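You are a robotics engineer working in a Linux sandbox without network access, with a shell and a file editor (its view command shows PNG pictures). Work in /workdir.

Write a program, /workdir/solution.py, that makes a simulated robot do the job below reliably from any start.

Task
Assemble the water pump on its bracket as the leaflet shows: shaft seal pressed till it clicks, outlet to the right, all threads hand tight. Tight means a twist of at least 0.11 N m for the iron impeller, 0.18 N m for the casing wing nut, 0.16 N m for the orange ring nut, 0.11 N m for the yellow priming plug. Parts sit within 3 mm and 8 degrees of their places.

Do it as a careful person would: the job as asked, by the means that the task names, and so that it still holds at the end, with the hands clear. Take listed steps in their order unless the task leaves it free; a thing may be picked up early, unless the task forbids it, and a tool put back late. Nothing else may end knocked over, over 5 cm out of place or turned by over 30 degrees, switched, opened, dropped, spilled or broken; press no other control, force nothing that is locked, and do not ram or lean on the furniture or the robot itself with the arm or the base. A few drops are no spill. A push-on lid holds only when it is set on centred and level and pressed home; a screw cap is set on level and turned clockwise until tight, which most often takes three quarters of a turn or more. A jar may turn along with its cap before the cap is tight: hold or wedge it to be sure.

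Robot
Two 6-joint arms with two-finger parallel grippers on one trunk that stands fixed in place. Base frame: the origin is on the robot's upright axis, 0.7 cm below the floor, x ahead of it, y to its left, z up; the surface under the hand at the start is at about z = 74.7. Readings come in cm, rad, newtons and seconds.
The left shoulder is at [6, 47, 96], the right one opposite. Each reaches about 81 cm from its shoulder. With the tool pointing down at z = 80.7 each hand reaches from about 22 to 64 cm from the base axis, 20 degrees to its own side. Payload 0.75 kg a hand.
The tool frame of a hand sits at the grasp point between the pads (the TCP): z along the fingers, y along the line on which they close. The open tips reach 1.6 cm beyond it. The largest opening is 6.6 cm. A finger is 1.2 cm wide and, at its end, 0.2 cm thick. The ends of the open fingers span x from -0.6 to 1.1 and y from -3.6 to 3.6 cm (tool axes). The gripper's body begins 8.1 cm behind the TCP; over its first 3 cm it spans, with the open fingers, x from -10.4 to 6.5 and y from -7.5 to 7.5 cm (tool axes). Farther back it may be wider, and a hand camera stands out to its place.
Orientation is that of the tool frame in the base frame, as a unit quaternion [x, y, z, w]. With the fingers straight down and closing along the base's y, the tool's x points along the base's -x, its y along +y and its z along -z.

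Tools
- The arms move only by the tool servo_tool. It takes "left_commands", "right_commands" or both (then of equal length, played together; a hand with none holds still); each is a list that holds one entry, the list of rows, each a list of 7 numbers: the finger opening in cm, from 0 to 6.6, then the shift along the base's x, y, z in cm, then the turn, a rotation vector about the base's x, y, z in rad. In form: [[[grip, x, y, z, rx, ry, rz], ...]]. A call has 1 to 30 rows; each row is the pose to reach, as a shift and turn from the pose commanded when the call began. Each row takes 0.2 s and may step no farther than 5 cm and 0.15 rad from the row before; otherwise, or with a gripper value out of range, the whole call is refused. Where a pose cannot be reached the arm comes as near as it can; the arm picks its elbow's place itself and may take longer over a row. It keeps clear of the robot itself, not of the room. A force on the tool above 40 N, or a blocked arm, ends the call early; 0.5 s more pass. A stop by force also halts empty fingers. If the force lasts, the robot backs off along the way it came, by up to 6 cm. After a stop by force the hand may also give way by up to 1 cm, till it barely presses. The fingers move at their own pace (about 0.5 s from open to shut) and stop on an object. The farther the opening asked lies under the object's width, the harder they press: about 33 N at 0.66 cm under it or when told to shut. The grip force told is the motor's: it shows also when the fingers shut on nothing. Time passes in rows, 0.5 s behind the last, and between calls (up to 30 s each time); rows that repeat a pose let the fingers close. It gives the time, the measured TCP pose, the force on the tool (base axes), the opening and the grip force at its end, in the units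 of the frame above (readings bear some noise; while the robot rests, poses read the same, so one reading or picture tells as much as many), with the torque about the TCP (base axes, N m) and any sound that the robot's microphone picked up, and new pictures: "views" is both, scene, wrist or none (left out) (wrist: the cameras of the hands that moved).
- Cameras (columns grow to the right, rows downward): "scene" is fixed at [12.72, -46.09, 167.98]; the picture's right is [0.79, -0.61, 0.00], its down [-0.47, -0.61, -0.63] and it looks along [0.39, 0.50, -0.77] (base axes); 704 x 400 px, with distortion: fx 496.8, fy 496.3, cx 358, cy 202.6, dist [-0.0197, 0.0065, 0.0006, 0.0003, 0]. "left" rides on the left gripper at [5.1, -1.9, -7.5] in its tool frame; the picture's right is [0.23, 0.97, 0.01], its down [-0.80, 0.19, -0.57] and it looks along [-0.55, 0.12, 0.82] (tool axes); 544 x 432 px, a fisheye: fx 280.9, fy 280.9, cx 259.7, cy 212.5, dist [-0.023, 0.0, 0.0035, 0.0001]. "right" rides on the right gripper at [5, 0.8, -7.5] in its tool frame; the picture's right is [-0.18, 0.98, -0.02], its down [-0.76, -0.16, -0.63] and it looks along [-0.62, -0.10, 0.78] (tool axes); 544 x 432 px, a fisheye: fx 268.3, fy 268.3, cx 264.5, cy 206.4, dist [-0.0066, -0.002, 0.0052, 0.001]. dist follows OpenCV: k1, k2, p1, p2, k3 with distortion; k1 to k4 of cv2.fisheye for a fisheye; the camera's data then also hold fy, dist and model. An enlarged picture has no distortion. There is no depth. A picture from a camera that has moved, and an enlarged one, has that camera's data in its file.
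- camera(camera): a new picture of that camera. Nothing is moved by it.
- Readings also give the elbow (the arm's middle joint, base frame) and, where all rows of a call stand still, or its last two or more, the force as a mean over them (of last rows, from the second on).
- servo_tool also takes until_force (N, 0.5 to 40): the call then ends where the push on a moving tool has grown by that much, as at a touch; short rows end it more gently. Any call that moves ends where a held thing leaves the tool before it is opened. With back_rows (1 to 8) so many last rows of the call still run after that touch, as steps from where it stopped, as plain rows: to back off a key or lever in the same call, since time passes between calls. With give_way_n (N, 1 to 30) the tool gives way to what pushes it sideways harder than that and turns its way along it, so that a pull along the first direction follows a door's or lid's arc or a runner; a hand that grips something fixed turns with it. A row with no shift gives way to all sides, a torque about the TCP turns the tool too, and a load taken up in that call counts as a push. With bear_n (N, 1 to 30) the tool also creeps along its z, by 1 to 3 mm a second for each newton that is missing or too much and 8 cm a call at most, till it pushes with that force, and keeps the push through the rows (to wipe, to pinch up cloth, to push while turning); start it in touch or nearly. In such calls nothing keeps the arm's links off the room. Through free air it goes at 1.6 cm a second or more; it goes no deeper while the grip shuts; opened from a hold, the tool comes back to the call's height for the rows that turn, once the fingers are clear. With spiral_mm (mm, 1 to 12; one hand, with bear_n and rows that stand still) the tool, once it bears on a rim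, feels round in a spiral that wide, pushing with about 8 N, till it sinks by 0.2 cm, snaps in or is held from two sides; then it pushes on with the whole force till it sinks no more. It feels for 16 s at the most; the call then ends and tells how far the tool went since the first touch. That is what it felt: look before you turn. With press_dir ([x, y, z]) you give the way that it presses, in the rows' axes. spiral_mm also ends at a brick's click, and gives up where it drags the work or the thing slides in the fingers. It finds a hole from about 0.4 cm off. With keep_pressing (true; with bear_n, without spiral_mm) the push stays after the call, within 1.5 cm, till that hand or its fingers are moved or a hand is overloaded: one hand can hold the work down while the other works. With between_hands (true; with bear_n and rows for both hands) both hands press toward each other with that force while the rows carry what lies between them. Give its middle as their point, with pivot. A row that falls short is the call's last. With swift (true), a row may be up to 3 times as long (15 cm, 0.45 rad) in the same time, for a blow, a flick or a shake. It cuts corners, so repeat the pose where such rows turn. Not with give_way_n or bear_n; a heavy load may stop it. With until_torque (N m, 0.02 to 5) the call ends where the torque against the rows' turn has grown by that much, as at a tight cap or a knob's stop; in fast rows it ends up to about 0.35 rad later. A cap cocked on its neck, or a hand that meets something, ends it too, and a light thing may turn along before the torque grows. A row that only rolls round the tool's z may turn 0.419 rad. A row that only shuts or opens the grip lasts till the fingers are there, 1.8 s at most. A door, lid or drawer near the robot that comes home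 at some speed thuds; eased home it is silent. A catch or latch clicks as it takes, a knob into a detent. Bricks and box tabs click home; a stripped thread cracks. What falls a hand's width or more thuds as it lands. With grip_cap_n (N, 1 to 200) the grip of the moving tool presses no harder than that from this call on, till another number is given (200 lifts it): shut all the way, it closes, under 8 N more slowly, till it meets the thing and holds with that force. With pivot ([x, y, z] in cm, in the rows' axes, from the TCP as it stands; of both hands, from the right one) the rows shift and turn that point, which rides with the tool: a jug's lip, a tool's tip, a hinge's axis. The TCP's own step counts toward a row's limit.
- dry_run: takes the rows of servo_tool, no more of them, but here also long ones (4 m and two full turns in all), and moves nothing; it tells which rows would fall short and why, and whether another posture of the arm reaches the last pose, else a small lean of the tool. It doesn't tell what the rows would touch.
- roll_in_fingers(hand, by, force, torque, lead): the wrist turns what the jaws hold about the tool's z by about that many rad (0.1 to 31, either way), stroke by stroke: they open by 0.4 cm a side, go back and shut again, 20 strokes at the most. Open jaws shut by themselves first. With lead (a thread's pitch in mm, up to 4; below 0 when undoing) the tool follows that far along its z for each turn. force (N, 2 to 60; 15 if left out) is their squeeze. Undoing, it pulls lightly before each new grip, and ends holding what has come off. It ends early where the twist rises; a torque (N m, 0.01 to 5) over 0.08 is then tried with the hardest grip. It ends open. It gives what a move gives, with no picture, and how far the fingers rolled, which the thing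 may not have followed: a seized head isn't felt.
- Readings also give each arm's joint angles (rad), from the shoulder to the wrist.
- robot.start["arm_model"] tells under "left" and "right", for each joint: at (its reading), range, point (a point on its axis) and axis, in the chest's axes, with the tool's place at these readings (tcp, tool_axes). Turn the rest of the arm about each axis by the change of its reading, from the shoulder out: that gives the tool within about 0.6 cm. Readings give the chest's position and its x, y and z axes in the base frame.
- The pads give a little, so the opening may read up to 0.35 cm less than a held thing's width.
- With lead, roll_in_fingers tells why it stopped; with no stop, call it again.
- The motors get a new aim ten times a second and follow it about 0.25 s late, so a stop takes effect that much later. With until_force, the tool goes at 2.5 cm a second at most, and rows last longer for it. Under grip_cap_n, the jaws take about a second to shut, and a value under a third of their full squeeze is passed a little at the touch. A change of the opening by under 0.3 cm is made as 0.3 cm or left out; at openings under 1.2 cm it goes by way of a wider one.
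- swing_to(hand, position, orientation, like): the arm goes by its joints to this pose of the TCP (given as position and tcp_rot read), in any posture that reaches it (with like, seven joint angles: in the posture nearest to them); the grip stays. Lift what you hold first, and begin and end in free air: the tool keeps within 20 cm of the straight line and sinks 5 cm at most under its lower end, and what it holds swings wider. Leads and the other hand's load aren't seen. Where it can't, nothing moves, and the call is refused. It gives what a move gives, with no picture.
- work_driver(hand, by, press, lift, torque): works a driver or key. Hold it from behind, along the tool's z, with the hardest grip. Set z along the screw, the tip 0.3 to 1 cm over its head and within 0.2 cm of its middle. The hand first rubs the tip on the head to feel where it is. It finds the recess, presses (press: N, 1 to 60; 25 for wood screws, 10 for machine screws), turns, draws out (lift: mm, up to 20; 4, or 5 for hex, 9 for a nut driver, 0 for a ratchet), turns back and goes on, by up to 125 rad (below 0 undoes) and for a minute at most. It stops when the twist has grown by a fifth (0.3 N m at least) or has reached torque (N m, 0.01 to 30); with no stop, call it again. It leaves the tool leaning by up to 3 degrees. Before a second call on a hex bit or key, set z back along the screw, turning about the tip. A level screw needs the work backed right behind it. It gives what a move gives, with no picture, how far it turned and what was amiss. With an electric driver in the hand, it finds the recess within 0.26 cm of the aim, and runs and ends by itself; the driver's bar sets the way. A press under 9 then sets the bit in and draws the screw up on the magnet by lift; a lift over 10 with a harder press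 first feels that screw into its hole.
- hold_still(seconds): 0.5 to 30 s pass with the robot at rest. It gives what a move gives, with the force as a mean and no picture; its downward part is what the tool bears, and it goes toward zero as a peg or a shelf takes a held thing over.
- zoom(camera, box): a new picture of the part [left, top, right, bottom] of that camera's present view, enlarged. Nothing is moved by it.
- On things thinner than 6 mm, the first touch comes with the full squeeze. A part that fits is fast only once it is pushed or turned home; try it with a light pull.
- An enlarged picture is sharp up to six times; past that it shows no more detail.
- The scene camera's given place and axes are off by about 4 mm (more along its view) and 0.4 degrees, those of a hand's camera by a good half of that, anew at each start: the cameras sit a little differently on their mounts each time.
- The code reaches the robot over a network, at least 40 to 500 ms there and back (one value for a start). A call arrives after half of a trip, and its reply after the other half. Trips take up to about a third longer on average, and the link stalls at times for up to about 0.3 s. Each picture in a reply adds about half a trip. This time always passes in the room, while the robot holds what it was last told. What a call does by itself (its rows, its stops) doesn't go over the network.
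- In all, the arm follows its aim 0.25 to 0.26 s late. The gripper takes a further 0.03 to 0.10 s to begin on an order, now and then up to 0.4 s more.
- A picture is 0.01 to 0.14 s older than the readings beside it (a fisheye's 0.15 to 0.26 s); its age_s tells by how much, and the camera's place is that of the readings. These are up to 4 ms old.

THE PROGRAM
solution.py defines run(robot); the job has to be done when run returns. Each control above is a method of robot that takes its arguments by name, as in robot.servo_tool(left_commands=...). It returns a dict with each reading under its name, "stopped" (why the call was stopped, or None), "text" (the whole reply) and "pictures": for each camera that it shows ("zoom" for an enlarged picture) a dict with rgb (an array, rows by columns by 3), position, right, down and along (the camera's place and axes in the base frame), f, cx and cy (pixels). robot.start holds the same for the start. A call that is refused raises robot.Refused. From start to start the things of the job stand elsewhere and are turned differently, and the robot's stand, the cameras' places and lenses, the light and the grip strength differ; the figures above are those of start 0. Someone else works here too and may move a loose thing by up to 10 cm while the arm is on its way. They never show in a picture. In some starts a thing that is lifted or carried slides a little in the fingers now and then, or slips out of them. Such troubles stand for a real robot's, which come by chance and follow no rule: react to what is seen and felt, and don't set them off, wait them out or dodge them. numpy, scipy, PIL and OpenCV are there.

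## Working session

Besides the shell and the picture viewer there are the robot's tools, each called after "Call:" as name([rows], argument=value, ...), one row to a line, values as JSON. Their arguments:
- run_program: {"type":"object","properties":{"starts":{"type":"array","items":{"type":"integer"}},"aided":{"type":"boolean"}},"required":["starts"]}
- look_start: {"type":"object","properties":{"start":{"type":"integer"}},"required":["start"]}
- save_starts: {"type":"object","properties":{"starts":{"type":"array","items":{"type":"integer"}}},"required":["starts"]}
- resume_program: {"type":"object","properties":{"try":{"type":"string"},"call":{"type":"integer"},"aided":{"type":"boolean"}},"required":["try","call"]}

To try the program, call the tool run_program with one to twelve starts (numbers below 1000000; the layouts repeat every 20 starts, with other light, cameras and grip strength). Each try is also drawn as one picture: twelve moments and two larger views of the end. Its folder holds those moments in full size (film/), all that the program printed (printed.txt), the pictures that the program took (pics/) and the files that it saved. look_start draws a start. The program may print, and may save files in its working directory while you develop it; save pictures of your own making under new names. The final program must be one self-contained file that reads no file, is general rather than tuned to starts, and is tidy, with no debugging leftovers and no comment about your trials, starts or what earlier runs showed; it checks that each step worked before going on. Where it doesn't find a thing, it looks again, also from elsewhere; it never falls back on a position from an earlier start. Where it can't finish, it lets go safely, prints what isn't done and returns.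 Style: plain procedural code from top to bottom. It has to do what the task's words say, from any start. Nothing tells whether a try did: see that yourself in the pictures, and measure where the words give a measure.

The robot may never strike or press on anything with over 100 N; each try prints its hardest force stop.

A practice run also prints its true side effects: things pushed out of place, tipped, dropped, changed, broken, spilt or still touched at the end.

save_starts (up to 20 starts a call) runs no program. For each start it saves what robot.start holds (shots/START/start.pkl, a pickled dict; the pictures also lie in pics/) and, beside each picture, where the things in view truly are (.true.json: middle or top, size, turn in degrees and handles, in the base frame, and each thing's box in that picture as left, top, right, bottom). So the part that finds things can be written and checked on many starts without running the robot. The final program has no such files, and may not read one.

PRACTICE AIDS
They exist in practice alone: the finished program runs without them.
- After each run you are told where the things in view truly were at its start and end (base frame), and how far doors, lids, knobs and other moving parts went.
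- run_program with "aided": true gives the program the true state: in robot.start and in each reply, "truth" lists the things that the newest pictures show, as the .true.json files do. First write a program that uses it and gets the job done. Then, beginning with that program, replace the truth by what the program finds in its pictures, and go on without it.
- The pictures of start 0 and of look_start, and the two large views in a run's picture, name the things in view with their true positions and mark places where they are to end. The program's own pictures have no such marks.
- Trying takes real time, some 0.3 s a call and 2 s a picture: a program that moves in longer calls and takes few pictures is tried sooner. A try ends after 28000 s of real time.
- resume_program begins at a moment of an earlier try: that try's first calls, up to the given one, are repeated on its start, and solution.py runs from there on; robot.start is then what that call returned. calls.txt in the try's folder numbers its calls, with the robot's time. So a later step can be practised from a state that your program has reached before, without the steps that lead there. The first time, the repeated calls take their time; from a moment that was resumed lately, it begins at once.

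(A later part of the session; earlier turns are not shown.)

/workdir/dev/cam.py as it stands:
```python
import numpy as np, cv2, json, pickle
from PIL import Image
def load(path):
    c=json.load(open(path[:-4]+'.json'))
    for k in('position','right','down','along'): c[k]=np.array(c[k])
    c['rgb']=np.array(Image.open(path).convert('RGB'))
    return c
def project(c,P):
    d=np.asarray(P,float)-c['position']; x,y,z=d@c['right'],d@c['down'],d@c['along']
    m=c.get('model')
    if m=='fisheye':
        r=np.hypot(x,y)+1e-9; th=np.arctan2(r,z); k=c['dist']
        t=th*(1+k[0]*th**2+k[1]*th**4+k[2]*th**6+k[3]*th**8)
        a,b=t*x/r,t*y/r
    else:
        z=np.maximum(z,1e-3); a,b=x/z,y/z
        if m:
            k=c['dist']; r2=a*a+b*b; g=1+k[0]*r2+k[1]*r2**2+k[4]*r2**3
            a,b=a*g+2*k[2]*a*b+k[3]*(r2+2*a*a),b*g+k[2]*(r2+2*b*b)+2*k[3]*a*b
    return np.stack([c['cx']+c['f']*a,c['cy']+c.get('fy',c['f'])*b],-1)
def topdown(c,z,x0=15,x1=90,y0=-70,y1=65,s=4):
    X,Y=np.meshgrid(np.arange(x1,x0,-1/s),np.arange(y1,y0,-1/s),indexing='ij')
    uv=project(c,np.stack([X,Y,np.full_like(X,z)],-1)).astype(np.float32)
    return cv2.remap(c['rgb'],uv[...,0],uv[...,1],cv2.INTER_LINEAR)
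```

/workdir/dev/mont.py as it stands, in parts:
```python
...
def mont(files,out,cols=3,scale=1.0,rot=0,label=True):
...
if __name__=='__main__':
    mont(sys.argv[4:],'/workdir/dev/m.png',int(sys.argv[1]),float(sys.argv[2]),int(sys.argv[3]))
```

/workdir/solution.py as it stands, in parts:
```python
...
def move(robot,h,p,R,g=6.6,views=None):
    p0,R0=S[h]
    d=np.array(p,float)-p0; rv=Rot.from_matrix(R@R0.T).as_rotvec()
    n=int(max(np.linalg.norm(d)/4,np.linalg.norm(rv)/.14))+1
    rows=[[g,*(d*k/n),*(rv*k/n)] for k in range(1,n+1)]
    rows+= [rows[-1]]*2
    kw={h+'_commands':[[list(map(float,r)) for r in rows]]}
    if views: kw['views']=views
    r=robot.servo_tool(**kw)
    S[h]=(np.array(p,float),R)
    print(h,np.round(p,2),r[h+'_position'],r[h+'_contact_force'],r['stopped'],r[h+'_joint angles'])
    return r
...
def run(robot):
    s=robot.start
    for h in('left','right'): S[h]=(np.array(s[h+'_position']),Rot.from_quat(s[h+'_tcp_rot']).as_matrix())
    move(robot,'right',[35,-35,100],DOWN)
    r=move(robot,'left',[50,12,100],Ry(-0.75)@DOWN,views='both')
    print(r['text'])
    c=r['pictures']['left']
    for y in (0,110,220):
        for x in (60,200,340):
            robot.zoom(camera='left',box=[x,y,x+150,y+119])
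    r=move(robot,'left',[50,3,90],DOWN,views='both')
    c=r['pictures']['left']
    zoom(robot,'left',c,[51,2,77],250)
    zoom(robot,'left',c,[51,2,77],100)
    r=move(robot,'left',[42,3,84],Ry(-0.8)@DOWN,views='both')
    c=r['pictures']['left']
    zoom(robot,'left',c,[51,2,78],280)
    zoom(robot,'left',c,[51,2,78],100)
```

```bash
cd /workdir; python3 - <<'E'
import sys; sys.path.insert(0,'dev')
from cam import *; from mont import mont
ims=[]
for k in (0,20,40,1000,1,21,2,22,11,31,19,39,1019):
    c=load(f'shots/{k}/pics/000_scene.png')
    T=json.load(open(f'shots/{k}/pics/000_scene.true.json'))['things']
    z=min(t['foot_top_z'][0] for t in T if 'foot_top_z' in t)
    s=3.2
    im=topdown(c,z+1,s=s).copy()
    for y in(47,-47): cv2.circle(im,(int((65-y)*s),int((90-6)*s)),int(59.8*s),(0,255,0),1)
    cv2.putText(im,str(k),(5,15),0,.5,(255,255,0))
    d=pickle.load(open(f'shots/{k}/start.pkl','rb'))
    ims.append(im); print(k,z,c['position'],c['f'],[(t['name'][-6:],t['centre'],t.get('size',[0])[0]) for t in T if t['name'] in('blue pump casing','check valve','yellow priming plug')],d['arm_model']['left']['point'][1])
mont(ims[:12],'dev/m.png',4)
from scipy.spatial.transform import Rotation as Rot
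for k in list(range(20))+[20,21,1000]:
    d=pickle.load(open(f'shots/{k}/start.pkl','rb'))
    o=[k,d['chest position']]
    for h in('left','right'):
        R=Rot.from_quat(d[h+'_tcp_rot']).as_matrix(); c=d['pictures'][h]
        o+=[np.round(R.T@(c['position']-d[h+'_position']),1).tolist(),np.round(R.T@c['along'],2).tolist(),c['f'],c['model'][0],np.round(d[h+'_position']).tolist()]
    print(*o)
E
```

```text
0 74.7 [ 12.72 -46.09 167.98] 496.8 [('casing', [57.8, 22.4, 78.0], 15.3), (' valve', [66.8, -36.0, 75.8], 3.9), ('g plug', [73.9, -21.5, 75.8], 2.2)] [6.0, 47.0, 0.0]
20 74.7 [ 19.23 -90.43 165.55] 526.8 [('casing', [57.8, 22.4, 78.0], 15.3), (' valve', [66.8, -36.0, 75.8], 3.9), ('g plug', [73.9, -21.5, 75.8], 2.2)] [6.0, 47.0, 0.0]
40 74.7 [ 15.04 -33.41 191.76] 521.6 [('casing', [57.8, 22.4, 78.0], 15.3), (' valve', [66.8, -36.0, 75.8], 3.9), ('g plug', [73.9, -21.5, 75.8], 2.2)] [6.0, 47.0, 0.0]
1000 74.7 [ 21.7   22.34 181.31] 466.3 [('casing', [57.8, 22.4, 78.0], 15.3), (' valve', [66.8, -36.0, 75.8], 3.9), ('g plug', [73.9, -21.5, 75.8], 2.2)] [6.0, 47.0, 0.0]
1 73.8 [ 23.09 -19.71 183.15] 404.9 [('casing', [40.5, 30.1, 77.2], 15.6), (' valve', [70.8, -23.0, 74.9], 3.9), ('g plug', [34.4, -17.1, 74.9], 2.2)] [6.0, 47.0, 0.0]
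21 73.8 [  4.7  -17.73 216.48] 537.4 [('casing', [40.6, 30.1, 77.2], 15.6), (' valve', [70.8, -23.0, 74.9], 3.9), ('g plug', [34.4, -17.1, 74.9], 2.2)] [6.0, 47.0, 0.0]
2 73.4 [ 10.97 -72.01 142.13] 377.0 [('casing', [62.1, 6.1, 76.9], 15.5), (' valve', [34.2, -24.5, 74.6], 3.9), ('g plug', [63.8, -18.3, 74.6], 2.2)] [6.0, 47.0, 0.0]
22 73.4 [ 17.65 -75.71 141.65] 406.0 [('casing', [62.1, 6.1, 76.9], 15.5), (' valve', [34.2, -24.5, 74.6], 3.9), ('g plug', [63.9, -18.3, 74.6], 2.2)] [6.0, 47.0, 0.0]
11 74.6 [ 20.27  42.61 179.63] 429.6 [('casing', [57.1, 24.0, 78.0], 16.0), (' valve', [70.2, 40.3, 75.7], 4.0), ('g plug', [54.7, 10.4, 76.3], 2.3)] [6.0, 47.0, 0.0]
31 74.6 [ 14.61 -24.88 211.77] 532.1 [('casing', [57.1, 24.0, 78.0], 16.0), (' valve', [70.2, 40.3, 75.7], 4.0), ('g plug', [54.7, 10.4, 76.3], 2.3)] [6.0, 47.0, 0.0]
19 72.7 [ 18.52 -28.37 178.36] 387.9 [('casing', [59.1, 5.4, 76.7], 15.7), (' valve', [33.8, -46.7, 74.4], 4.0), ('g plug', [55.4, -46.4, 74.4], 2.2)] [6.0, 47.0, 0.0]
39 72.7 [  6.01  -1.74 212.6 ] 511.3 [('casing', [59.1, 5.4, 76.7], 15.7), (' valve', [33.8, -46.7, 74.4], 4.0), ('g plug', [55.4, -46.4, 74.4], 2.2)] [6.0, 47.0, 0.0]
1019 72.7 [ 28.04   8.   181.06] 384.3 [('casing', [59.1, 5.5, 76.7], 15.7), (' valve', [33.8, -46.7, 74.4], 4.0), ('g plug', [55.4, -46.4, 74.4], 2.2)] [6.0, 47.0, 0.0]
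0 [0.02, -0.02, 96.0] [5.1, -2.0, -7.6] [-0.55, 0.12, 0.82] 280.9 f [33.0, 14.0, 104.0] [4.9, 0.7, -7.5] [-0.62, -0.1, 0.78] 268.3 f [34.0, -10.0, 100.0]
1 [0.02, -0.01, 96.0] [5.1, -1.8, -7.4] [-0.54, 0.15, 0.83] 282.4 f [32.0, 16.0, 104.0] [4.9, 1.1, -7.1] [-0.63, -0.14, 0.77] 264.6 f [34.0, -9.0, 99.0]
2 [-0.01, -0.01, 95.99] [4.9, -0.8, -7.4] [-0.54, 0.18, 0.82] 267.9 f [35.0, 6.0, 101.0] [4.9, 0.7, -7.2] [-0.51, -0.2, 0.84] 287.8 f [30.0, -18.0, 108.0]
3 [0.01, -0.01, 96.0] [4.7, -1.1, -7.1] [-0.49, 0.18, 0.85] 273.6 f [29.0, 2.0, 106.0] [5.2, 1.9, -7.5] [-0.55, -0.14, 0.83] 286.9 f [45.0, -39.0, 106.0]
4 [0.02, 0.0, 96.0] [4.6, -1.4, -7.4] [-0.61, 0.16, 0.78] 275.0 f [35.0, 6.0, 102.0] [4.4, 0.9, -7.0] [-0.53, -0.19, 0.83] 263.7 f [30.0, -18.0, 111.0]
5 [-0.01, -0.01, 95.99] [4.4, -1.4, -7.3] [-0.55, 0.15, 0.82] 273.9 f [28.0, 7.0, 107.0] [5.3, 1.2, -7.5] [-0.56, -0.11, 0.82] 279.0 f [29.0, -75.0, 103.0]
6 [0.0, 0.0, 96.01] [5.3, -1.5, -7.5] [-0.6, 0.2, 0.78] 277.5 f [34.0, 8.0, 102.0] [5.2, 1.6, -7.3] [-0.61, -0.2, 0.77] 282.4 f [30.0, -18.0, 107.0]
7 [0.0, -0.0, 95.99] [4.9, -1.3, -7.3] [-0.61, 0.21, 0.76] 267.4 f [32.0, 14.0, 103.0] [5.2, 1.4, -7.1] [-0.57, -0.14, 0.81] 256.0 f [34.0, -10.0, 98.0]
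8 [0.01, -0.0, 96.02] [5.1, -1.8, -7.1] [-0.55, 0.14, 0.82] 262.5 f [32.0, 14.0, 105.0] [5.5, 0.9, -7.2] [-0.56, -0.08, 0.83] 284.6 f [34.0, -8.0, 99.0]
9 [0.01, -0.01, 96.01] [5.3, -1.6, -7.5] [-0.55, 0.12, 0.83] 280.0 f [26.0, 12.0, 108.0] [5.3, 1.9, -7.4] [-0.62, -0.16, 0.77] 286.6 f [27.0, -11.0, 107.0]
10 [-0.01, -0.0, 95.99] [4.6, -1.9, -7.5] [-0.53, 0.16, 0.83] 268.8 f [32.0, 15.0, 103.0] [5.1, 1.5, -7.1] [-0.61, -0.12, 0.79] 256.4 f [36.0, -20.0, 104.0]
11 [0.03, -0.0, 96.0] [5.2, -0.9, -7.2] [-0.62, 0.24, 0.75] 277.0 f [32.0, 14.0, 100.0] [5.5, 1.5, -7.5] [-0.6, -0.18, 0.78] 287.6 f [33.0, -12.0, 100.0]
12 [-0.01, 0.0, 96.01] [5.2, -1.2, -7.6] [-0.61, 0.14, 0.78] 287.3 f [32.0, 14.0, 101.0] [5.6, 0.8, -7.2] [-0.49, -0.2, 0.85] 268.2 f [36.0, -21.0, 101.0]
13 [0.01, 0.01, 96.01] [4.8, -1.7, -7.3] [-0.59, 0.17, 0.79] 281.1 f [28.0, 6.0, 105.0] [4.8, 0.5, -7.2] [-0.54, -0.16, 0.82] 270.6 f [30.0, -19.0, 110.0]
14 [-0.0, 0.01, 95.99] [5.2, -1.2, -7.5] [-0.61, 0.16, 0.78] 253.1 f [34.0, 8.0, 100.0] [5.3, 0.9, -7.2] [-0.61, -0.15, 0.78] 260.1 f [29.0, -20.0, 111.0]
15 [-0.0, -0.0, 96.01] [5.3, -1.4, -7.5] [-0.64, 0.14, 0.75] 284.7 f [35.0, 23.0, 104.0] [5.5, 1.5, -7.5] [-0.54, -0.15, 0.83] 288.6 f [28.0, -7.0, 107.0]
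16 [0.01, -0.01, 96.01] [5.3, -2.1, -7.6] [-0.55, 0.2, 0.81] 288.9 f [35.0, 3.0, 100.0] [5.4, 0.8, -7.5] [-0.59, -0.18, 0.79] 287.1 f [32.0, -27.0, 107.0]
17 [-0.0, -0.01, 96.0] [4.9, -1.1, -7.1] [-0.59, 0.23, 0.77] 257.4 f [30.0, 18.0, 112.0] [4.9, 1.3, -6.9] [-0.64, -0.09, 0.76] 283.9 f [27.0, -9.0, 108.0]
18 [-0.01, -0.01, 96.0] [4.8, -1.2, -7.5] [-0.53, 0.17, 0.83] 262.8 f [35.0, 7.0, 102.0] [5.4, 1.2, -7.1] [-0.65, -0.14, 0.75] 285.1 f [39.0, -22.0, 103.0]
19 [0.02, -0.0, 96.01] [4.8, -1.9, -7.4] [-0.55, 0.19, 0.82] 270.7 f [33.0, 12.0, 105.0] [5.2, 0.9, -7.1] [-0.53, -0.1, 0.84] 286.4 f [30.0, -18.0, 109.0]
20 [0.01, -0.0, 96.0] [4.9, -1.6, -7.1] [-0.62, 0.18, 0.76] 272.5 f [37.0, 20.0, 104.0] [4.8, 1.4, -7.3] [-0.58, -0.15, 0.8] 274.4 f [42.0, -76.0, 99.0]
21 [-0.0, -0.01, 96.0] [4.8, -1.7, -7.4] [-0.52, 0.13, 0.84] 285.4 f [32.0, 16.0, 108.0] [4.8, 1.6, -7.3] [-0.53, -0.16, 0.84] 262.4 f [28.0, -8.0, 107.0]
1000 [0.0, -0.01, 96.01] [4.7, -1.9, -7.6] [-0.6, 0.16, 0.79] 286.4 f [31.0, 17.0, 105.0] [4.6, 0.9, -7.1] [-0.57, -0.1, 0.82] 274.9 f [34.0, -9.0, 100.0]
```

View /workdir/dev/m.png

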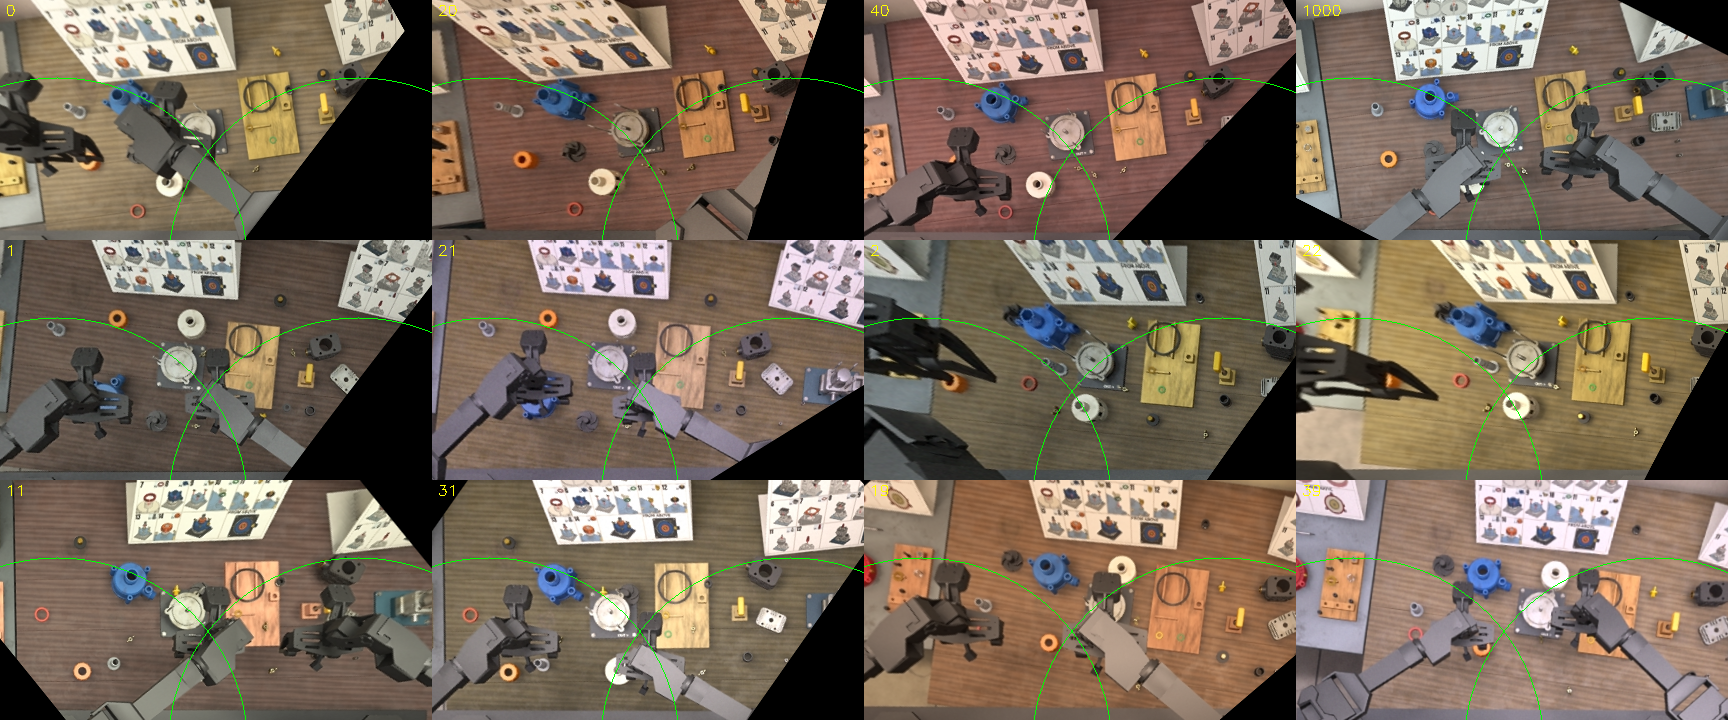

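```bash
cd /workdir; python3 - <<'E'
import sys; sys.path.insert(0,'dev')
from cam import *
from scipy.spatial.transform import Rotation as Rot
from scipy.optimize import least_squares
np.set_printoptions(precision=1,suppress=True,linewidth=150)
for k in list(range(14))+[20,21,40]:
  o=[]
  for h in('left','right','scene'):
    c=load(f'shots/{k}/pics/000_{h}.png')
    H,W=c['rgb'].shape[:2]
    T=[t for t in json.load(open(f'shots/{k}/pics/000_{h}.true.json'))['things'] if 'box' in t and t['box'][0]>2 and t['box'][1]>2 and t['box'][2]<W-2 and t['name'] not in('blue pump casing','cream diffuser','yellow tee spanner')]
    if len(T)<5: o.append('-');continue
    P=np.array([t['centre'] for t in T]); U=np.array([[(t['box'][0]+t['box'][2])/2,(t['box'][1]+t['box'][3])/2] for t in T])
    def f(x):
        R=Rot.from_rotvec(x[:3]).as_matrix(); d=dict(c)
        for a in('right','down','along'): d[a]=R@c[a]
        d['position']=c['position']+x[3:]
        return np.r_[(project(d,P)-U).ravel(),x[3:]/1.5]
    r=least_squares(f,np.zeros(6),loss='soft_l1',f_scale=.7)
    o.append(f"{h[0]} n{len(T)} {np.degrees(r.x[:3])} {r.x[3:]} res {np.median(abs(r.fun)):.1f}")
  print(k,' | '.join(o))
E
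```

```text
0 l n8 [-0.4 -2.8  0.9] [-0.8 -0.4 -0.6] res 0.3 | r n11 [ 3.7 -0.4 -4.4] [-0.8  0.2  0.1] res 0.8 | s n12 [ 0.  -0.3  0.1] [-0.4 -0.1 -0.3] res 0.4
1 l n8 [-0.7  2.3 -0.7] [0.  0.5 0.8] res 0.3 | r n10 [ 2.6 -0.7  0.2] [-0.6 -0.2  0.1] res 0.4 | s n12 [-0.1  0.2 -0.2] [-0.2 -0.1  0.5] res 0.2
2 l n9 [ 1.6 -3.2 -2.2] [-1.1  0.  -0.4] res 0.4 | r n11 [ 1.4  2.6 -0.5] [ 0.2 -0.3  0.2] res 0.3 | s n13 [ 0.2 -0.1 -0. ] [ 0.1  0.7 -0.4] res 0.2
3 l n6 [ 1.5  0.  -2.3] [ 1.3 -0.1  0.3] res 0.2 | r n9 [ 2.  -1.6 -2.9] [-0.5  0.1 -0.3] res 0.4 | s n11 [0.1 0.2 0.3] [0.6 0.6 0.8] res 0.4
4 l n8 [ 0.  -3.7 -1.2] [-1.   0.2 -0.4] res 0.5 | r n11 [ 0.7  2.  -5.5] [-0.1  0.1  0.2] res 0.1 | s n8 [-0.4 -0.2  0. ] [-0.1  0.2  0.7] res 0.2
5 l n7 [2.5 2.2 3.4] [1.4 0.1 0.5] res 0.3 | r n5 [ 0.2 -1.3 -5.1] [-0.7  0.6 -0.8] res 0.5 | s n13 [ 0.3 -0.8  0.2] [-0.5 -0.9 -0.4] res 0.3
6 l n8 [ 0.3 -0.4  0.8] [-0.4 -0.7  0.3] res 0.4 | r n9 [-0.9 -4.4  3.6] [-1.3 -0.3 -0.4] res 0.6 | s n9 [ 0.1 -0.7 -0.1] [-0.6 -0.4  0.8] res 0.4
7 l n11 [0.2 2.9 0.4] [0.2 0.7 0.3] res 0.4 | r n9 [-0.7 -2.5  1. ] [-1.   0.2 -0.4] res 0.5 | s n11 [-0.1  0.2  0.1] [-0.   0.1  0.8] res 0.4
8 l n10 [ 1.1 -0.7 -0.5] [ 0.6 -0.2 -0.4] res 0.5 | r n11 [ 5.1  0.1 -2. ] [-0.7 -0.2  0.5] res 0.4 | s n11 [0.  0.  0.1] [ 0.2 -0.1  0.6] res 0.2
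9 l n12 [-0.  -1.5 -4.1] [-0.6 -0.1  0. ] res 0.5 | r n11 [ 4.7  1.6 -0.9] [-1.  -0.6  0.4] res 0.4 | s n13 [ 0.4 -0.3 -0. ] [-0.4 -1.2  0.3] res 0.2
10 l n8 [-0.6 -1.5  1.2] [-0.3  0.1 -0.7] res 0.3 | r n9 [-1.7 -0.2 -3. ] [ 0.6  0.4 -0.3] res 0.3 | s n11 [ 0.4 -0.3 -0.1] [-0.4 -0.3 -0.1] res 0.2
11 l n10 [ 2.  -0.9 -1.1] [ 0.6 -0.4 -0. ] res 0.5 | r n6 [ 3.4 -0.2 -2.8] [-0.4 -0.5  0.3] res 0.3 | s n12 [ 0.2  0.  -0.1] [-0.4 -0.2  0.6] res 0.3
12 l n10 [ 0.8 -0.2 -1.3] [-0.2 -0.  -0.5] res 0.4 | r n10 [-0.5  0.1  1.6] [ 0.1 -0.4 -0.1] res 0.4 | s n11 [ 0.7 -0.3  0. ] [-0.5 -0.1  0.7] res 0.2
13 l n9 [4.  0.2 0. ] [ 1.  -0.1  0.5] res 0.3 | r n11 [ 2.2  2.2 -1. ] [0.1 0.4 1.2] res 0.5 | s n11 [-0.3 -0.  -0.4] [0.3 0.5 0.7] res 0.2
20 l n9 [-0.2 -3.5  1.3] [-1.5 -0.5 -0.4] res 0.7 | - | s n13 [0.4 0.1 0.1] [-0.4 -0.2  0. ] res 0.3
21 l n8 [-0.   1.7 -0.7] [-0.1  0.7  0.7] res 0.4 | r n11 [1.6 0.3 0.7] [-0.3 -0.1  0.2] res 0.4 | s n11 [ 0.   0.2 -0.4] [ 0.  -0.6  0.3] res 0.3
40 l n8 [-1.1 -2.1  1.3] [-1.2 -0.4 -0. ] res 0.4 | - | s n13 [ 0.5 -0.3  0.2] [-0.2 -0.1  0. ] res 0.3
```

```bash
cd /workdir; cat > dev/kin.py <<'E'
import numpy as np
from scipy.spatial.transform import Rotation as Rot
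def Rx(a): return Rot.from_rotvec([a,0,0]).as_matrix()
def Ry(a): return Rot.from_rotvec([0,a,0]).as_matrix()
def Rz(a): return Rot.from_rotvec([0,0,a]).as_matrix()
DOWN=Ry(np.pi)
SH={'left':np.array([6,47,96.]),'right':np.array([6,-47,96.])}
SG={'left':np.array([-1,1,1,-1,1,-1.]),'right':np.ones(6)}
L1,OFF,L2,L3=np.hypot(30,5.955),np.arctan2(5.955,30),30.,19.98
def joints(r,h): return np.array(r[h+'_joint angles'])[[0,1,3,4,5,6]]*SG[h]
def fk(h,q):
    A=Rz(q[0]); e=q[1]+q[2]
    W=SH[h]+A@[L1*np.sin(q[1]+OFF)+L2*np.sin(e),0,L1*np.cos(q[1]+OFF)+L2*np.cos(e)]
    R=A@Ry(e)@Rz(q[3])@Ry(q[4])@Rz(q[5])
    return W+L3*R[:,2],R
def ik(h,p,R):
    w=p-L3*R[:,2]-SH[h]; d=np.linalg.norm(w)
    if d>L1+L2: return None
    ph=np.arctan2(w[1],w[0]); b=np.arccos((d*d-L1*L1-L2*L2)/(2*L1*L2))
    a=np.arctan2(np.hypot(w[0],w[1]),w[2])-np.arctan2(L2*np.sin(b),L1+L2*np.cos(b))
    M=(Rz(ph)@Ry(a+b)).T@R
    return np.array([ph,a-OFF,b+OFF,np.arctan2(M[1,2],M[0,2]),np.arccos(M[2,2]),np.arctan2(M[2,1],-M[2,0])])
def pose(r,h): return np.array(r[h+'_position']),Rot.from_quat(r[h+'_tcp_rot']).as_matrix()
def lean_R(h,p,lean,roll=0,az=0):
    d=np.array(p)-SH[h]
    return Rz(np.arctan2(d[1],d[0])+az)@Ry(np.pi-lean)@Rz(roll)
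S={}
LOG=[]
def init(robot):
    S['r']=robot.start; S['robot']=robot; S['g']={'left':6.6,'right':6.6}; S['n']=0
def call(name,**kw):
    r=getattr(S['robot'],name)(**kw); S['n']+=1
    if 'left_position' in r: S['r']=r
    LOG.append((S['n'],name,kw,{k:v for k,v in r.items() if k!='pictures'}))
    return r
def rows(h,rs,**kw):
    return call('servo_tool',**{h+'_commands':[[[float(v) for v in r] for r in rs]]},**kw)
def move(h,p,R,g=None,step=3,**kw):
    if g is not None: S['g'][h]=g
    p0,R0=pose(S['r'],h)
    d=np.array(p,float)-p0; rv=Rot.from_matrix(R@R0.T).as_rotvec()
    n=min(28,int(max(np.linalg.norm(d)/step,np.linalg.norm(rv)/.13))+1)
    rs=[[S['g'][h],*(d*k/n),*(rv*k/n)] for k in range(1,n+1)]
    return rows(h,rs+[rs[-1]]*2,**kw)
E
cat > solution.py <<'E'
import sys; sys.path.insert(0,'/workdir/dev')
from kin import *
import pickle,time
def run(robot):
    init(robot); rng=np.random.default_rng(0); t0=time.time()
    for h,o,sg in(('left','right',1),('right','left',-1)):
        move(o,[30,-45*sg,100],DOWN)
        k=0
        while k<28:
            p=np.array([rng.uniform(35,62),sg*rng.uniform(-5,32),rng.uniform(88,98)])
            R=lean_R(h,p,rng.uniform(-0.1,0.7),rng.uniform(-1.6,1.6),rng.uniform(-.7,.7))
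            q=ik(h,p,R)
            if q is None or q[2]<0.42 or abs(q[5])>2.4 or q[4]<.5: continue
            if (R@[-.57,0,.8])[2]>-0.6: continue
            r=move(h,p,R,views='wrist'); k+=1
            pm,Rm=pose(r,h); pf,Rf=fk(h,joints(r,h))
            print(h,np.round(pm-p,2),np.round(np.degrees(Rot.from_matrix(Rm@R.T).as_rotvec()),1),np.round(pf-pm,2),np.round(joints(r,h)-q,3),r['stopped'])
    print(time.time()-t0)
    pickle.dump(LOG,open('log.pkl','wb'))
E
```

```text
(no output)
```

Call:
run_program(starts=[0], aided=true)

```text
start 0: the program ran to its end; ended at 175 s after 58 calls; force stops 0; side effects: none; picture: runs/005_start0/film.png
truly, at the start (base frame, cm): brass shim middle [49.9, -13.3, 76.5], turned -85.0 degrees; cream diffuser middle [32.5, 10.5, 77.1], turned -14.0 degrees; red neck ring middle [24.3, 22.1, 75.0]; large casing gasket middle [59.7, -16.6, 76.6], turned -84.0 degrees; blue pump casing middle [57.8, 22.4, 78.0], turned -81.0 degrees; check valve middle [66.8, -36.0, 75.8], turned 68.0 degrees; grey hose tail middle [55.2, 40.3, 76.9], turned -66.0 degrees; green plug washer middle [46.4, -20.4, 75.8], turned -61.0 degrees; shaft seal middle [61.8, -25.5, 76.2], turned 6.0 degrees; iron impeller middle [42.5, 22.3, 76.0], turned -14.0 degrees; casing wing nut middle [36.0, -6.1, 75.4], turned 39.0 degrees; casing wing nut middle [38.0, -1.1, 75.4], turned 82.0 degrees; casing wing nut middle [37.4, -15.2, 75.4], turned 139.0 degrees; orange ring nut middle [39.5, 36.5, 75.7], turned 112.0 degrees; yellow priming plug middle [73.9, -21.5, 75.8], turned -130.0 degrees; yellow tee spanner middle [54.2, -37.1, 79.9], turned 8.0 degrees
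truly, at the end (base frame, cm): brass shim middle [49.9, -13.3, 76.5], turned -85.0 degrees; cream diffuser middle [32.5, 10.5, 77.1], turned -14.0 degrees; red neck ring middle [24.3, 22.1, 75.0]; large casing gasket middle [59.7, -16.6, 76.6], turned -84.0 degrees; blue pump casing middle [57.8, 22.4, 78.0], turned -81.0 degrees; check valve middle [66.8, -36.0, 75.8], turned 68.0 degrees; grey hose tail middle [55.2, 40.3, 76.9], turned -66.0 degrees; green plug washer middle [46.4, -20.4, 75.8], turned -61.0 degrees; shaft seal middle [61.8, -25.5, 76.2], turned 6.0 degrees; iron impeller middle [42.5, 22.3, 76.0], turned -14.0 degrees; casing wing nut middle [36.0, -6.1, 75.4], turned 39.0 degrees; casing wing nut middle [38.0, -1.1, 75.4], turned 82.0 degrees; casing wing nut middle [37.4, -15.2, 75.4], turned 139.0 degrees; orange ring nut middle [39.5, 36.5, 75.7], turned 112.0 degrees; yellow priming plug middle [73.9, -21.5, 75.8], turned -130.0 degrees; yellow tee spanner middle [54.2, -37.1, 79.9], turned 8.0 degrees
 0.02   0.02  -0.018] None
right [-0.4  -0.06  0.39] [-0.4 -1.2  0.3] [ 0.01 -0.06 -0.03] [ 0.011 -0.022  0.022 -0.023 -0.01   0.012] None
right [ 0.09 -0.03 -0.19] [ 0.3  0.8 -0.4] [ 0.04 -0.05  0.06] [-0.007  0.008 -0.009  0.012  0.008 -0.001] None
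right [-0.18  0.19 -0.51] [0.1 1.1 0.4] [-0.   -0.01  0.04] [ 0.001  0.013 -0.005  0.012  0.009 -0.01 ] None
right [ 0.11 -0.43  0.57] [ 0.8  0.7 -0.2] [-0.03  0.01 -0.03] [-0.013 -0.015  0.01   0.022  0.006 -0.016] None
right [0.16 0.38 0.02] [-2.1  1.1  0.4] [-0.03  0.03  0.02] [ 0.006  0.081 -0.154 -0.008  0.112 -0.009] None
right [-0.21 -0.1  -0.94] [-1.3  2.6 -0.1] [-0.02  0.   -0.05] [-0.003  0.035 -0.032  0.016  0.047 -0.01 ] None
right [ 0.28 -0.07 -0.39] [-4.   0.2 -0.6] [-0.05  0.05  0.03] [ 0.012  0.044 -0.064 -0.044  0.078  0.025] None
right [0.31 0.24 1.72] [ 0.9 -2.1 -0.2] [ 0.01 -0.02  0.01] [ 0.002 -0.005 -0.045 -0.007  0.01   0.001] None
right [-0.44 -0.34 -0.78] [-0.8  1.6 -0.5] [ 0.05 -0.02  0.01] [-0.004  0.015  0.005  0.009  0.012  0.001] None
right [-0.05 -0.06  0.6 ] [-1.2 -1.2  0.3] [ 0.04 -0.02 -0.01] [ 0.01  -0.006 -0.01  -0.03   0.021  0.011] None
right [ 0.31  0.47 -0.43] [-0.7  2.1 -0.2] [-0.02 -0.02 -0.04] [ 0.001  0.043 -0.046  0.008  0.044  0.003] None
right [-0.16 -0.18  0.63] [-0.  -0.7  0.5] [ 0.01 -0.04  0.05] [ 0.    -0.023  0.01  -0.009  0.003 -0.005] None
right [-0.46  0.03 -0.45] [-0.7  0.6 -0.1] [0.03 0.03 0.05] [ 0.009  0.004  0.004 -0.008  0.01   0.011] None
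right [ 0.31  0.06 -0.19] [-2.2  1.  -0.7] [-0.02  0.04 -0.02] [ 0.005  0.077 -0.142 -0.018  0.105 -0.007] None
right [ 0.17 -0.1  -0.93] [-0.9  0.7 -0.4] [ 0.01  0.03 -0.03] [-0.002  0.024 -0.009 -0.003  0.005  0.006] None
right [-0.15  0.11  1.28] [ 1.   2.5 -0.9] [-0.01 -0.    0.02] [-0.009  0.046 -0.129  0.033  0.119  0.009] None
right [-0.26 -0.1  -0.27] [-1.8  0.7  0.5] [ 0.05 -0.    0.  ] [ 0.006  0.016 -0.024 -0.012  0.037 -0.001] None
right [ 0.38  0.4  -0.88] [ 0.4  0.9 -0.7] [-0.06 -0.02 -0.01] [-0.001  0.034 -0.028  0.014  0.009  0.005] None
right [-0.12 -0.28 -0.43] [-1.   0.9  0.3] [0.01 0.07 0.01] [-0.001  0.008 -0.003 -0.002  0.014 -0.008] None
right [ 0.2  -0.3   1.02] [-0.9  4.3  0.1] [ 0.01 -0.    0.01] [-0.025  0.023 -0.078  0.033  0.127 -0.029] None
right [-8.2  -0.79 -2.49] [  9.5  14.  -83.7] [ 0.01 -0.05 -0.01] [ 0.057 -0.179  0.374  0.045 -0.044 -4.752] None
right [10.61 14.79 -0.9 ] [  5.3   0.2 -92.5] [ 0.03 -0.04 -0.03] [ 0.158  0.505 -0.69   0.014  0.101 -4.512] None
142.8062584400177
```

```bash
cd /workdir; ls runs/005_start0; cat > dev/sfm.py <<'E'
import sys,glob; sys.path.insert(0,'/workdir/dev')
from cam import *; from kin import *
from scipy.optimize import least_squares
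np.set_printoptions(precision=2,suppress=True,linewidth=170)
def rays(c,uv):
    a=(uv[:,0]-c['cx'])/c['f']; b=(uv[:,1]-c['cy'])/c['fy']; t=np.hypot(a,b)+1e-9; th=t.copy(); k=c['dist']
    for _ in range(8): th=t/(1+k[0]*th**2+k[1]*th**4+k[2]*th**6+k[3]*th**8)
    return np.c_[np.sin(th)*a/t,np.sin(th)*b/t,np.cos(th)]
run=sys.argv[1]
log=pickle.load(open(run+'/log.pkl','rb'))
V=[]
sift=cv2.SIFT_create(2500,contrastThreshold=0.012)
for n,name,kw,r in log:
    for h in('left','right'):
        f=f'{run}/pics/{n:03d}_{h}.png'
        if glob.glob(f):
            c=load(f); g=cv2.cvtColor(c['rgb'],cv2.COLOR_RGB2GRAY)
            V.append(dict(h=h,c=c,g=g,r=r,n=n))
for h in('left','right'):
    st=np.array([v['g'] for v in V if v['h']==h]); m=(np.percentile(st,70,axis=0)>85).astype(np.uint8)
    m=cv2.erode(m,np.ones((13,13)))
    for v in V:
        if v['h']==h:
            kp,de=sift.detectAndCompute(v['g'],m); v['uv']=np.array([k.pt for k in kp]); v['de']=np.sqrt(de/de.sum(1,keepdims=True)); v['ray']=rays(v['c'],v['uv'])
            v['R']=np.c_[v['c']['right'],v['c']['down'],v['c']['along']]
bf=cv2.BFMatcher(); M=[]
for i in range(len(V)):
    for j in range(i):
        m=[a for a,b in bf.knnMatch(V[i]['de'],V[j]['de'],2) if a.distance<.75*b.distance]
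        if len(m)<25: continue
        a=np.array([x.queryIdx for x in m]); b=np.array([x.trainIdx for x in m])
        A=V[i]['ray'][a];B=V[j]['ray'][b]
        E,k=cv2.findEssentialMat(A[:,:2]/A[:,2:],B[:,:2]/B[:,2:],np.eye(3),cv2.RANSAC,.999,.005)
        k=k.ravel()>0
        if k.sum()>=20: M.append((i,j,a[k],b[k]))
print(len(V),len(M),sum(len(m[2]) for m in M))
for v in V: v.pop('de'); v.pop('g'); v['c'].pop('rgb')
pickle.dump((V,M),open(run+'/sfm.pkl','wb'))
E
time python3 dev/sfm.py runs/005_start0
```

```text
calls.txt
film
film.png
log.pkl
pics
printed.txt
solution.py
39 490 43069
real	0m25.094s
user	0m34.456s
sys	0m0.457s
```

```bash
cd /workdir; ls runs/005_start0/pics/*.png | xargs -n1 basename | tr '\n' ' '; df -h /workdir /tmp | cat
```

```text
000_left.png 000_right.png 000_scene.png 002_left.png 004_left.png 005_left.png 007_left.png 008_left.png 010_left.png 011_left.png 013_left.png 014_left.png 016_left.png 017_left.png 019_left.png 020_left.png 021_left.png 023_left.png 024_left.png 026_left.png 027_left.png 028_left.png 030_left.png 031_left.png 033_left.png 034_left.png 035_left.png 036_left.png 038_left.png 039_left.png 041_left.png 044_right.png 045_right.png 047_right.png 048_right.png 049_right.png 051_right.png 052_right.png 053_right.png 055_right.png 056_right.png 057_right.png 059_right.png 060_right.png 062_right.png 063_right.png 064_right.png 066_right.png 067_right.png 068_right.png 070_right.png 071_right.png 072_right.png 074_right.png 075_right.png 076_right.png 077_right.png 079_right.png 080_right.png Filesystem      Size  Used Avail Use% Mounted on
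/dev/vda        252G  1.5G   80G   2% /
/dev/vda        252G  1.5G   80G   2% /
```

```bash
cd /workdir; python3 - <<'E'
s=open('dev/sfm.py').read()
s=s.replace("""for n,name,kw,r in log:
    for h in('left','right'):
        f=f'{run}/pics/{n:03d}_{h}.png'
        if glob.glob(f):
""","""F=sorted(glob.glob(run+'/pics/*.png'))[3:]
for n,name,kw,r in log:
    for h in('left','right'):
        if kw.get('views') and h+'_commands' in kw:
            f=F.pop(0)
""")
open('dev/sfm.py','w').write(s)
E
python3 dev/sfm.py runs/005_start0
cat > dev/ba.py <<'E'
import sys,glob; sys.path.insert(0,'/workdir/dev')
from cam import *; from kin import *
import scipy.sparse as sp, scipy.sparse.linalg as sl
from scipy.sparse.csgraph import connected_components
np.set_printoptions(precision=2,suppress=True,linewidth=170)
run=sys.argv[1]
V,M=pickle.load(open(run+'/sfm.pkl','rb'))
off=np.cumsum([0]+[len(v['uv']) for v in V]); N=off[-1]
a=np.concatenate([off[i]+x for i,j,x,y in M]); b=np.concatenate([off[j]+y for i,j,x,y in M])
n,lab=connected_components(sp.coo_matrix((np.ones(len(a)),(a,b)),(N,N)),directed=False)
cam=np.concatenate([np.full(len(v['uv']),i) for i,v in enumerate(V)]); ray=np.concatenate([v['ray'] for v in V])
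Rs=np.array([v['R'] for v in V]); Cs=np.array([v['c']['position'] for v in V])
obs=[];X=[]
for l in np.where(np.bincount(lab)>=3)[0]:
    k=np.where(lab==l)[0]
    if len(set(cam[k]))<len(k)*.9: continue
    d=np.einsum('nij,nj->ni',Rs[cam[k]],ray[k]); A=np.eye(3)-d[:,:,None]*d[:,None]
    x=np.linalg.solve(A.sum(0),np.einsum('nij,nj->i',A,Cs[cam[k]]))
    if not(15<x[0]<100 and 60<x[2]<110) or np.min(np.sum((x-Cs[cam[k]])*d,1))<12: continue
    obs+=[(i,len(X)) for i in k]; X.append(x)
obs=np.array(obs);X=np.array(X); ci=cam[obs[:,0]]; pi=obs[:,1]; ry=ray[obs[:,0]]
def skew(v): 
    z=0*v[:,0]; return np.stack([np.c_[z,-v[:,2],v[:,1]],np.c_[v[:,2],z,-v[:,0]],np.c_[-v[:,1],v[:,0],z]],1)
C0=Cs.copy(); nc=len(V)
for it in range(40):
    d=X[pi]-Cs[ci]; L=np.linalg.norm(d,axis=1); u=d/L[:,None]; w=np.einsum('nij,nj->ni',Rs[ci],ry)
    r=(u-w)*275; e=np.linalg.norm(r,axis=1); s=max(.5,20*.75**it); wt=1/np.sqrt(1+(e/s)**2)
    JX=(np.eye(3)-u[:,:,None]*u[:,None])/L[:,None,None]*275; J=np.concatenate([skew(w)*275,-JX,JX],2)*wt[:,None,None]
    cols=np.c_[ci[:,None]*6+np.arange(6),nc*6+pi[:,None]*3+np.arange(3)]
    J=sp.csr_matrix((J.ravel(),(np.repeat(np.arange(len(r)*3),9),np.repeat(cols,3,0).ravel())))
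    H=J.T@J; g=J.T@(r*wt[:,None]).ravel()
    dg=np.r_[np.tile([0,0,0,.3,.3,.3],nc),np.full(len(X)*3,.05)]; g[:nc*6]+=np.c_[np.zeros((nc,3)),.3*(Cs-C0)].ravel()
    H=(H+sp.diags(dg+1e-3)).tocsc(); k=nc*6
    B=H[k:,k:].tobsr((3,3)); Bi=sp.bsr_matrix((np.linalg.inv(B.data),B.indices,B.indptr)); Wm=H[:k,k:]
    dc=-np.linalg.solve((H[:k,:k]-Wm@Bi@Wm.T).toarray(),g[:k]-Wm@(Bi@g[k:])); dx=-Bi@(g[k:]+Wm.T@dc); dc=dc.reshape(-1,6)
    Rs=Rot.from_rotvec(dc[:,:3]).as_matrix()@Rs; Cs=Cs+dc[:,3:]; X=X+dx.reshape(-1,3)
print(len(X),len(e),np.percentile(e,[50,90]),np.bincount(ci))
for v,R,C,n in zip(V,Rs,Cs,np.bincount(ci,minlength=nc)): v['Rt']=R; v['Ct']=C; v['no']=n
pickle.dump((V,X),open(run+'/ba.pkl','wb'))
E
time python3 dev/ba.py runs/005_start0
cat > dev/fiterr.py <<'E'
import sys,glob; sys.path.insert(0,'/workdir/dev')
from cam import *; from kin import *
from scipy.optimize import least_squares
np.set_printoptions(precision=2,suppress=True,linewidth=170)
V,X=pickle.load(open(sys.argv[1]+'/ba.pkl','rb'))
V=[v for v in V if v['no']>60]
for v in V:
    h=v['h']; p,R=pose(v['r'],h); v['q']=joints(v['r'],h); v['p'],v['Rr']=p,R
    v['Rc']=R.T@v['R']; v['tc']=R.T@(v['c']['position']-p)
def grav(h,q):
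    p,R=fk(h,q); e=q[1]+q[2]; u=Rz(q[0])[:,0]; z=R[:,2]
    t=np.cross(z*8,[0,0,-1]); A=Rz(q[0])@Ry(e)
    t2=(30*np.sin(e)*1.5+8*z@u); t1=t2+30.6*np.sin(q[1]+OFF)*2.5
    return np.array([0,t1/100,t2/50,t@A[:,2]/8,t@(A@Rz(q[3]))[:,1]/8,0])
def res(x,mode):
    G=Rot.from_rotvec(x[:3]).as_matrix(); o=[]
    for v in V:
        y=x[7:].reshape(2,-1)[int(v['h']=='right')]
        dq=y[:6]+(y[12:18]*grav(v['h'],v['q']) if mode&1 else 0)
        p0,R0=fk(v['h'],v['q']); p,R=fk(v['h'],v['q']+dq); p=p+v['p']-p0; R=R@R0.T@v['Rr']
        if mode&2:
            B=Rot.from_rotvec(y[18:21]).as_matrix(); p=SH[v['h']]+B@(p-SH[v['h']])+y[21:24]; R=B@R
        C=p+R@(v['tc']+y[9:12]); Rc=R@Rot.from_rotvec(y[6:9]).as_matrix()@v['Rc']
        m=np.array([45,0,100]); Ct=G@(v['Ct']-m)*(1+x[6])+m+x[3:6]
        o.append(np.r_[np.degrees(Rot.from_matrix(G@v['Rt']@Rc.T).as_rotvec()),(Ct-C)*2])
    return np.array(o)
for mode in(0,1,2,3):
    r=least_squares(lambda x:np.r_[res(x,mode).ravel(),x*.1],np.zeros(7+48),loss='soft_l1',f_scale=.3,max_nfev=15)
    e=res(r.x,mode); print('mode',mode,'rms deg,cm',e.std(0)*[1,1,1,.5,.5,.5],r.x[:7])
    for y in r.x[7:].reshape(2,-1): print(' off',np.degrees(y[:6]),'camrot',np.degrees(y[6:9]),'camt',y[9:12],'sag',np.degrees(y[12:18]),'base',np.degrees(y[18:21]),y[21:24])
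E
python3 dev/fiterr.py runs/005_start0
```

```text
56 948 79435
4971 29235 [0.28 1.28] [321 696 407 455 469 458 358 671 493 470 518 685 442 320 583 638 338 581 575 606 463 433 443 405 448 262 542 559 584 586 313 840 504 724 656 731 792 323 583 703 656 541
 455 556 580 445 573 581 650 338 524 510 744 426 328 350]
mode 0 rms deg,cm [0.07 0.1  0.11 0.03 0.07 0.07] [ 0.   -0.03 -0.01  0.55  0.29  0.01  0.02]
 off [ 0.21 -0.2  -0.06  0.5  -1.23 -2.58] camrot [-0.13 -0.35  1.47] camt [-0.21  0.28  0.29] sag [-0.  0. -0. -0.  0.  0.] base [-0.  0. -0.] [0. 0. 0.]
 off [-0.4   0.07 -0.5   1.75 -1.87  5.02] camrot [ 0.05 -0.03 -1.7 ] camt [ 0.1  -0.05 -0.04] sag [0. 0. 0. 0. 0. 0.] base [0. 0. 0.] [0. 0. 0.]
mode 1 rms deg,cm [0.07 0.1  0.11 0.03 0.07 0.07] [ 0.   -0.03 -0.01  0.56  0.3  -0.01  0.02]
 off [ 0.21 -0.14 -0.23  0.51 -1.24 -2.67] camrot [-0.14 -0.35  1.56] camt [-0.21  0.29  0.29] sag [ 0.   -0.04  0.19  0.05 -0.13  0.  ] base [-0. -0.  0.] [0. 0. 0.]
 off [-0.4   0.26 -1.05  1.75 -1.9   4.17] camrot [ 0.05 -0.03 -0.86] camt [ 0.09  0.03 -0.05] sag [-0.   -0.16  0.62 -0.05 -0.14  0.  ] base [0. 0. 0.] [0. 0. 0.]
mode 2 rms deg,cm [0.06 0.09 0.11 0.03 0.07 0.07] [-0.   -0.03 -0.01  0.33  0.12  0.16  0.02]
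 off [-0.21 -0.63 -0.06  0.52 -1.28 -6.12] camrot [-0.13 -0.35  4.95] camt [-0.11  0.58  0.31] sag [ 0.  0.  0. -0.  0. -0.] base [0.03 0.02 0.14] [ 0.    0.02 -0.24]
 off [-5.22  0.38 -0.55  1.8  -1.85  4.77] camrot [ 0.06 -0.01 -1.38] camt [ 0.1  -0.01 -0.01] sag [ 0. -0. -0. -0.  0. -0.] base [-0.11 -0.67  4.68] [-0.34 -0.13  0.08]
mode 3 rms deg,cm [0.06 0.1  0.11 0.06 0.07 0.07] [ 0.   -0.02 -0.01  0.22  0.08  0.02  0.02]
 off [-0.08 -0.74 -0.06  0.44 -1.21 -0.66] camrot [-0.15 -0.34 -0.62] camt [-0.29  0.11  0.05] sag [-0.    0.    0.08 -0.12 -0.28 -0.  ] base [ 0.4   0.59 -0.04] [-0.08 -0.01 -0.01]
 off [-0.14 -0.29 -0.22  1.81 -1.92  4.12] camrot [ 0.05 -0.01 -0.63] camt [ 0.08  0.03 -0.01] sag [ 0.    0.17  0.45  0.16 -0.13  0.  ] base [ 0.24 -0.16 -0.23] [-0.14 -0.07 -0.01]
real	0m4.310s
user	0m4.379s
sys	0m0.092s
```

```bash
cd /workdir; cat > solution.py <<'E'
import sys; sys.path.insert(0,'/workdir/dev')
from kin import *
import pickle,time
C={}
D=[]
def jm(h,qs,tag='',**kw):
    p0,R0=C[h]; rs=[]
    for q in qs:
        p,R=fk(h,q); rs.append([6.6,*(p-p0),*Rot.from_matrix(R@R0.T).as_rotvec()])
    r=rows(h,rs,**kw); C[h]=(p,R)
    D.append((tag,np.array(qs[-1]),ik(h,*pose(r,h)),joints(r,h),r[h+'_contact_force'],r[h+'_moment'],r['t'],r['stopped']))
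    return r
def run(robot):
    init(robot); t0=time.time(); h='right'
    C[h]=pose(robot.start,h); q0=ik(h,*C[h])
    for P,lean in(([46,-10,88],0),([54,-4,88],0.35)):
        q1=ik(h,np.array(P),lean_R(h,P,lean))
        jm(h,np.linspace(q0,q1,15),'go')
        for k in range(2): jm(h,[q1]*5,'hold')
        for j in range(6):
            for s in list(range(1,9))+list(range(7,-9,-1))+list(range(-7,1)):
                q=q1.copy(); q[j]+=s*(.003 if j<3 else .005)
                jm(h,[q],f'j{j}')
        q0=q1
    print(time.time()-t0)
    pickle.dump(D,open('log.pkl','wb'))
E
```

```text
(no output)
```

Call:
run_program(starts=[0], aided=true)

```text
start 0: the program ran to its end; ended at 328 s after 390 calls; force stops 0; side effects: none; picture: runs/006_start0/film.png
truly, at the start (base frame, cm): brass shim middle [49.9, -13.3, 76.5], turned -85.0 degrees; cream diffuser middle [32.5, 10.5, 77.1], turned -14.0 degrees; red neck ring middle [24.3, 22.1, 75.0]; large casing gasket middle [59.7, -16.6, 76.6], turned -84.0 degrees; blue pump casing middle [57.8, 22.4, 78.0], turned -81.0 degrees; check valve middle [66.8, -36.0, 75.8], turned 68.0 degrees; grey hose tail middle [55.2, 40.3, 76.9], turned -66.0 degrees; green plug washer middle [46.4, -20.4, 75.8], turned -61.0 degrees; shaft seal middle [61.8, -25.5, 76.2], turned 6.0 degrees; iron impeller middle [42.5, 22.3, 76.0], turned -14.0 degrees; casing wing nut middle [36.0, -6.1, 75.4], turned 39.0 degrees; casing wing nut middle [38.0, -1.1, 75.4], turned 82.0 degrees; casing wing nut middle [37.4, -15.2, 75.4], turned 139.0 degrees; orange ring nut middle [39.5, 36.5, 75.7], turned 112.0 degrees; yellow priming plug middle [73.9, -21.5, 75.8], turned -130.0 degrees; yellow tee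 spanner middle [54.2, -37.1, 79.9], turned 8.0 degrees
truly, at the end (base frame, cm): brass shim middle [49.9, -13.3, 76.5], turned -85.0 degrees; cream diffuser middle [32.5, 10.5, 77.1], turned -14.0 degrees; red neck ring middle [24.3, 22.1, 75.0]; large casing gasket middle [59.7, -16.6, 76.6], turned -84.0 degrees; blue pump casing middle [57.8, 22.4, 78.0], turned -81.0 degrees; check valve middle [66.8, -36.0, 75.8], turned 68.0 degrees; grey hose tail middle [55.2, 40.3, 76.9], turned -66.0 degrees; green plug washer middle [46.4, -20.4, 75.8], turned -61.0 degrees; shaft seal middle [61.8, -25.5, 76.2], turned 6.0 degrees; iron impeller middle [42.5, 22.3, 76.0], turned -14.0 degrees; casing wing nut middle [36.0, -6.1, 75.4], turned 39.0 degrees; casing wing nut middle [38.0, -1.1, 75.4], turned 82.0 degrees; casing wing nut middle [37.4, -15.2, 75.4], turned 139.0 degrees; orange ring nut middle [39.5, 36.5, 75.7], turned 112.0 degrees; yellow priming plug middle [73.9, -21.5, 75.8], turned -130.0 degrees; water pump leaflet middle [76.4, 13.8, 88.3], turned -84.0 degrees
203.56493496894836
```

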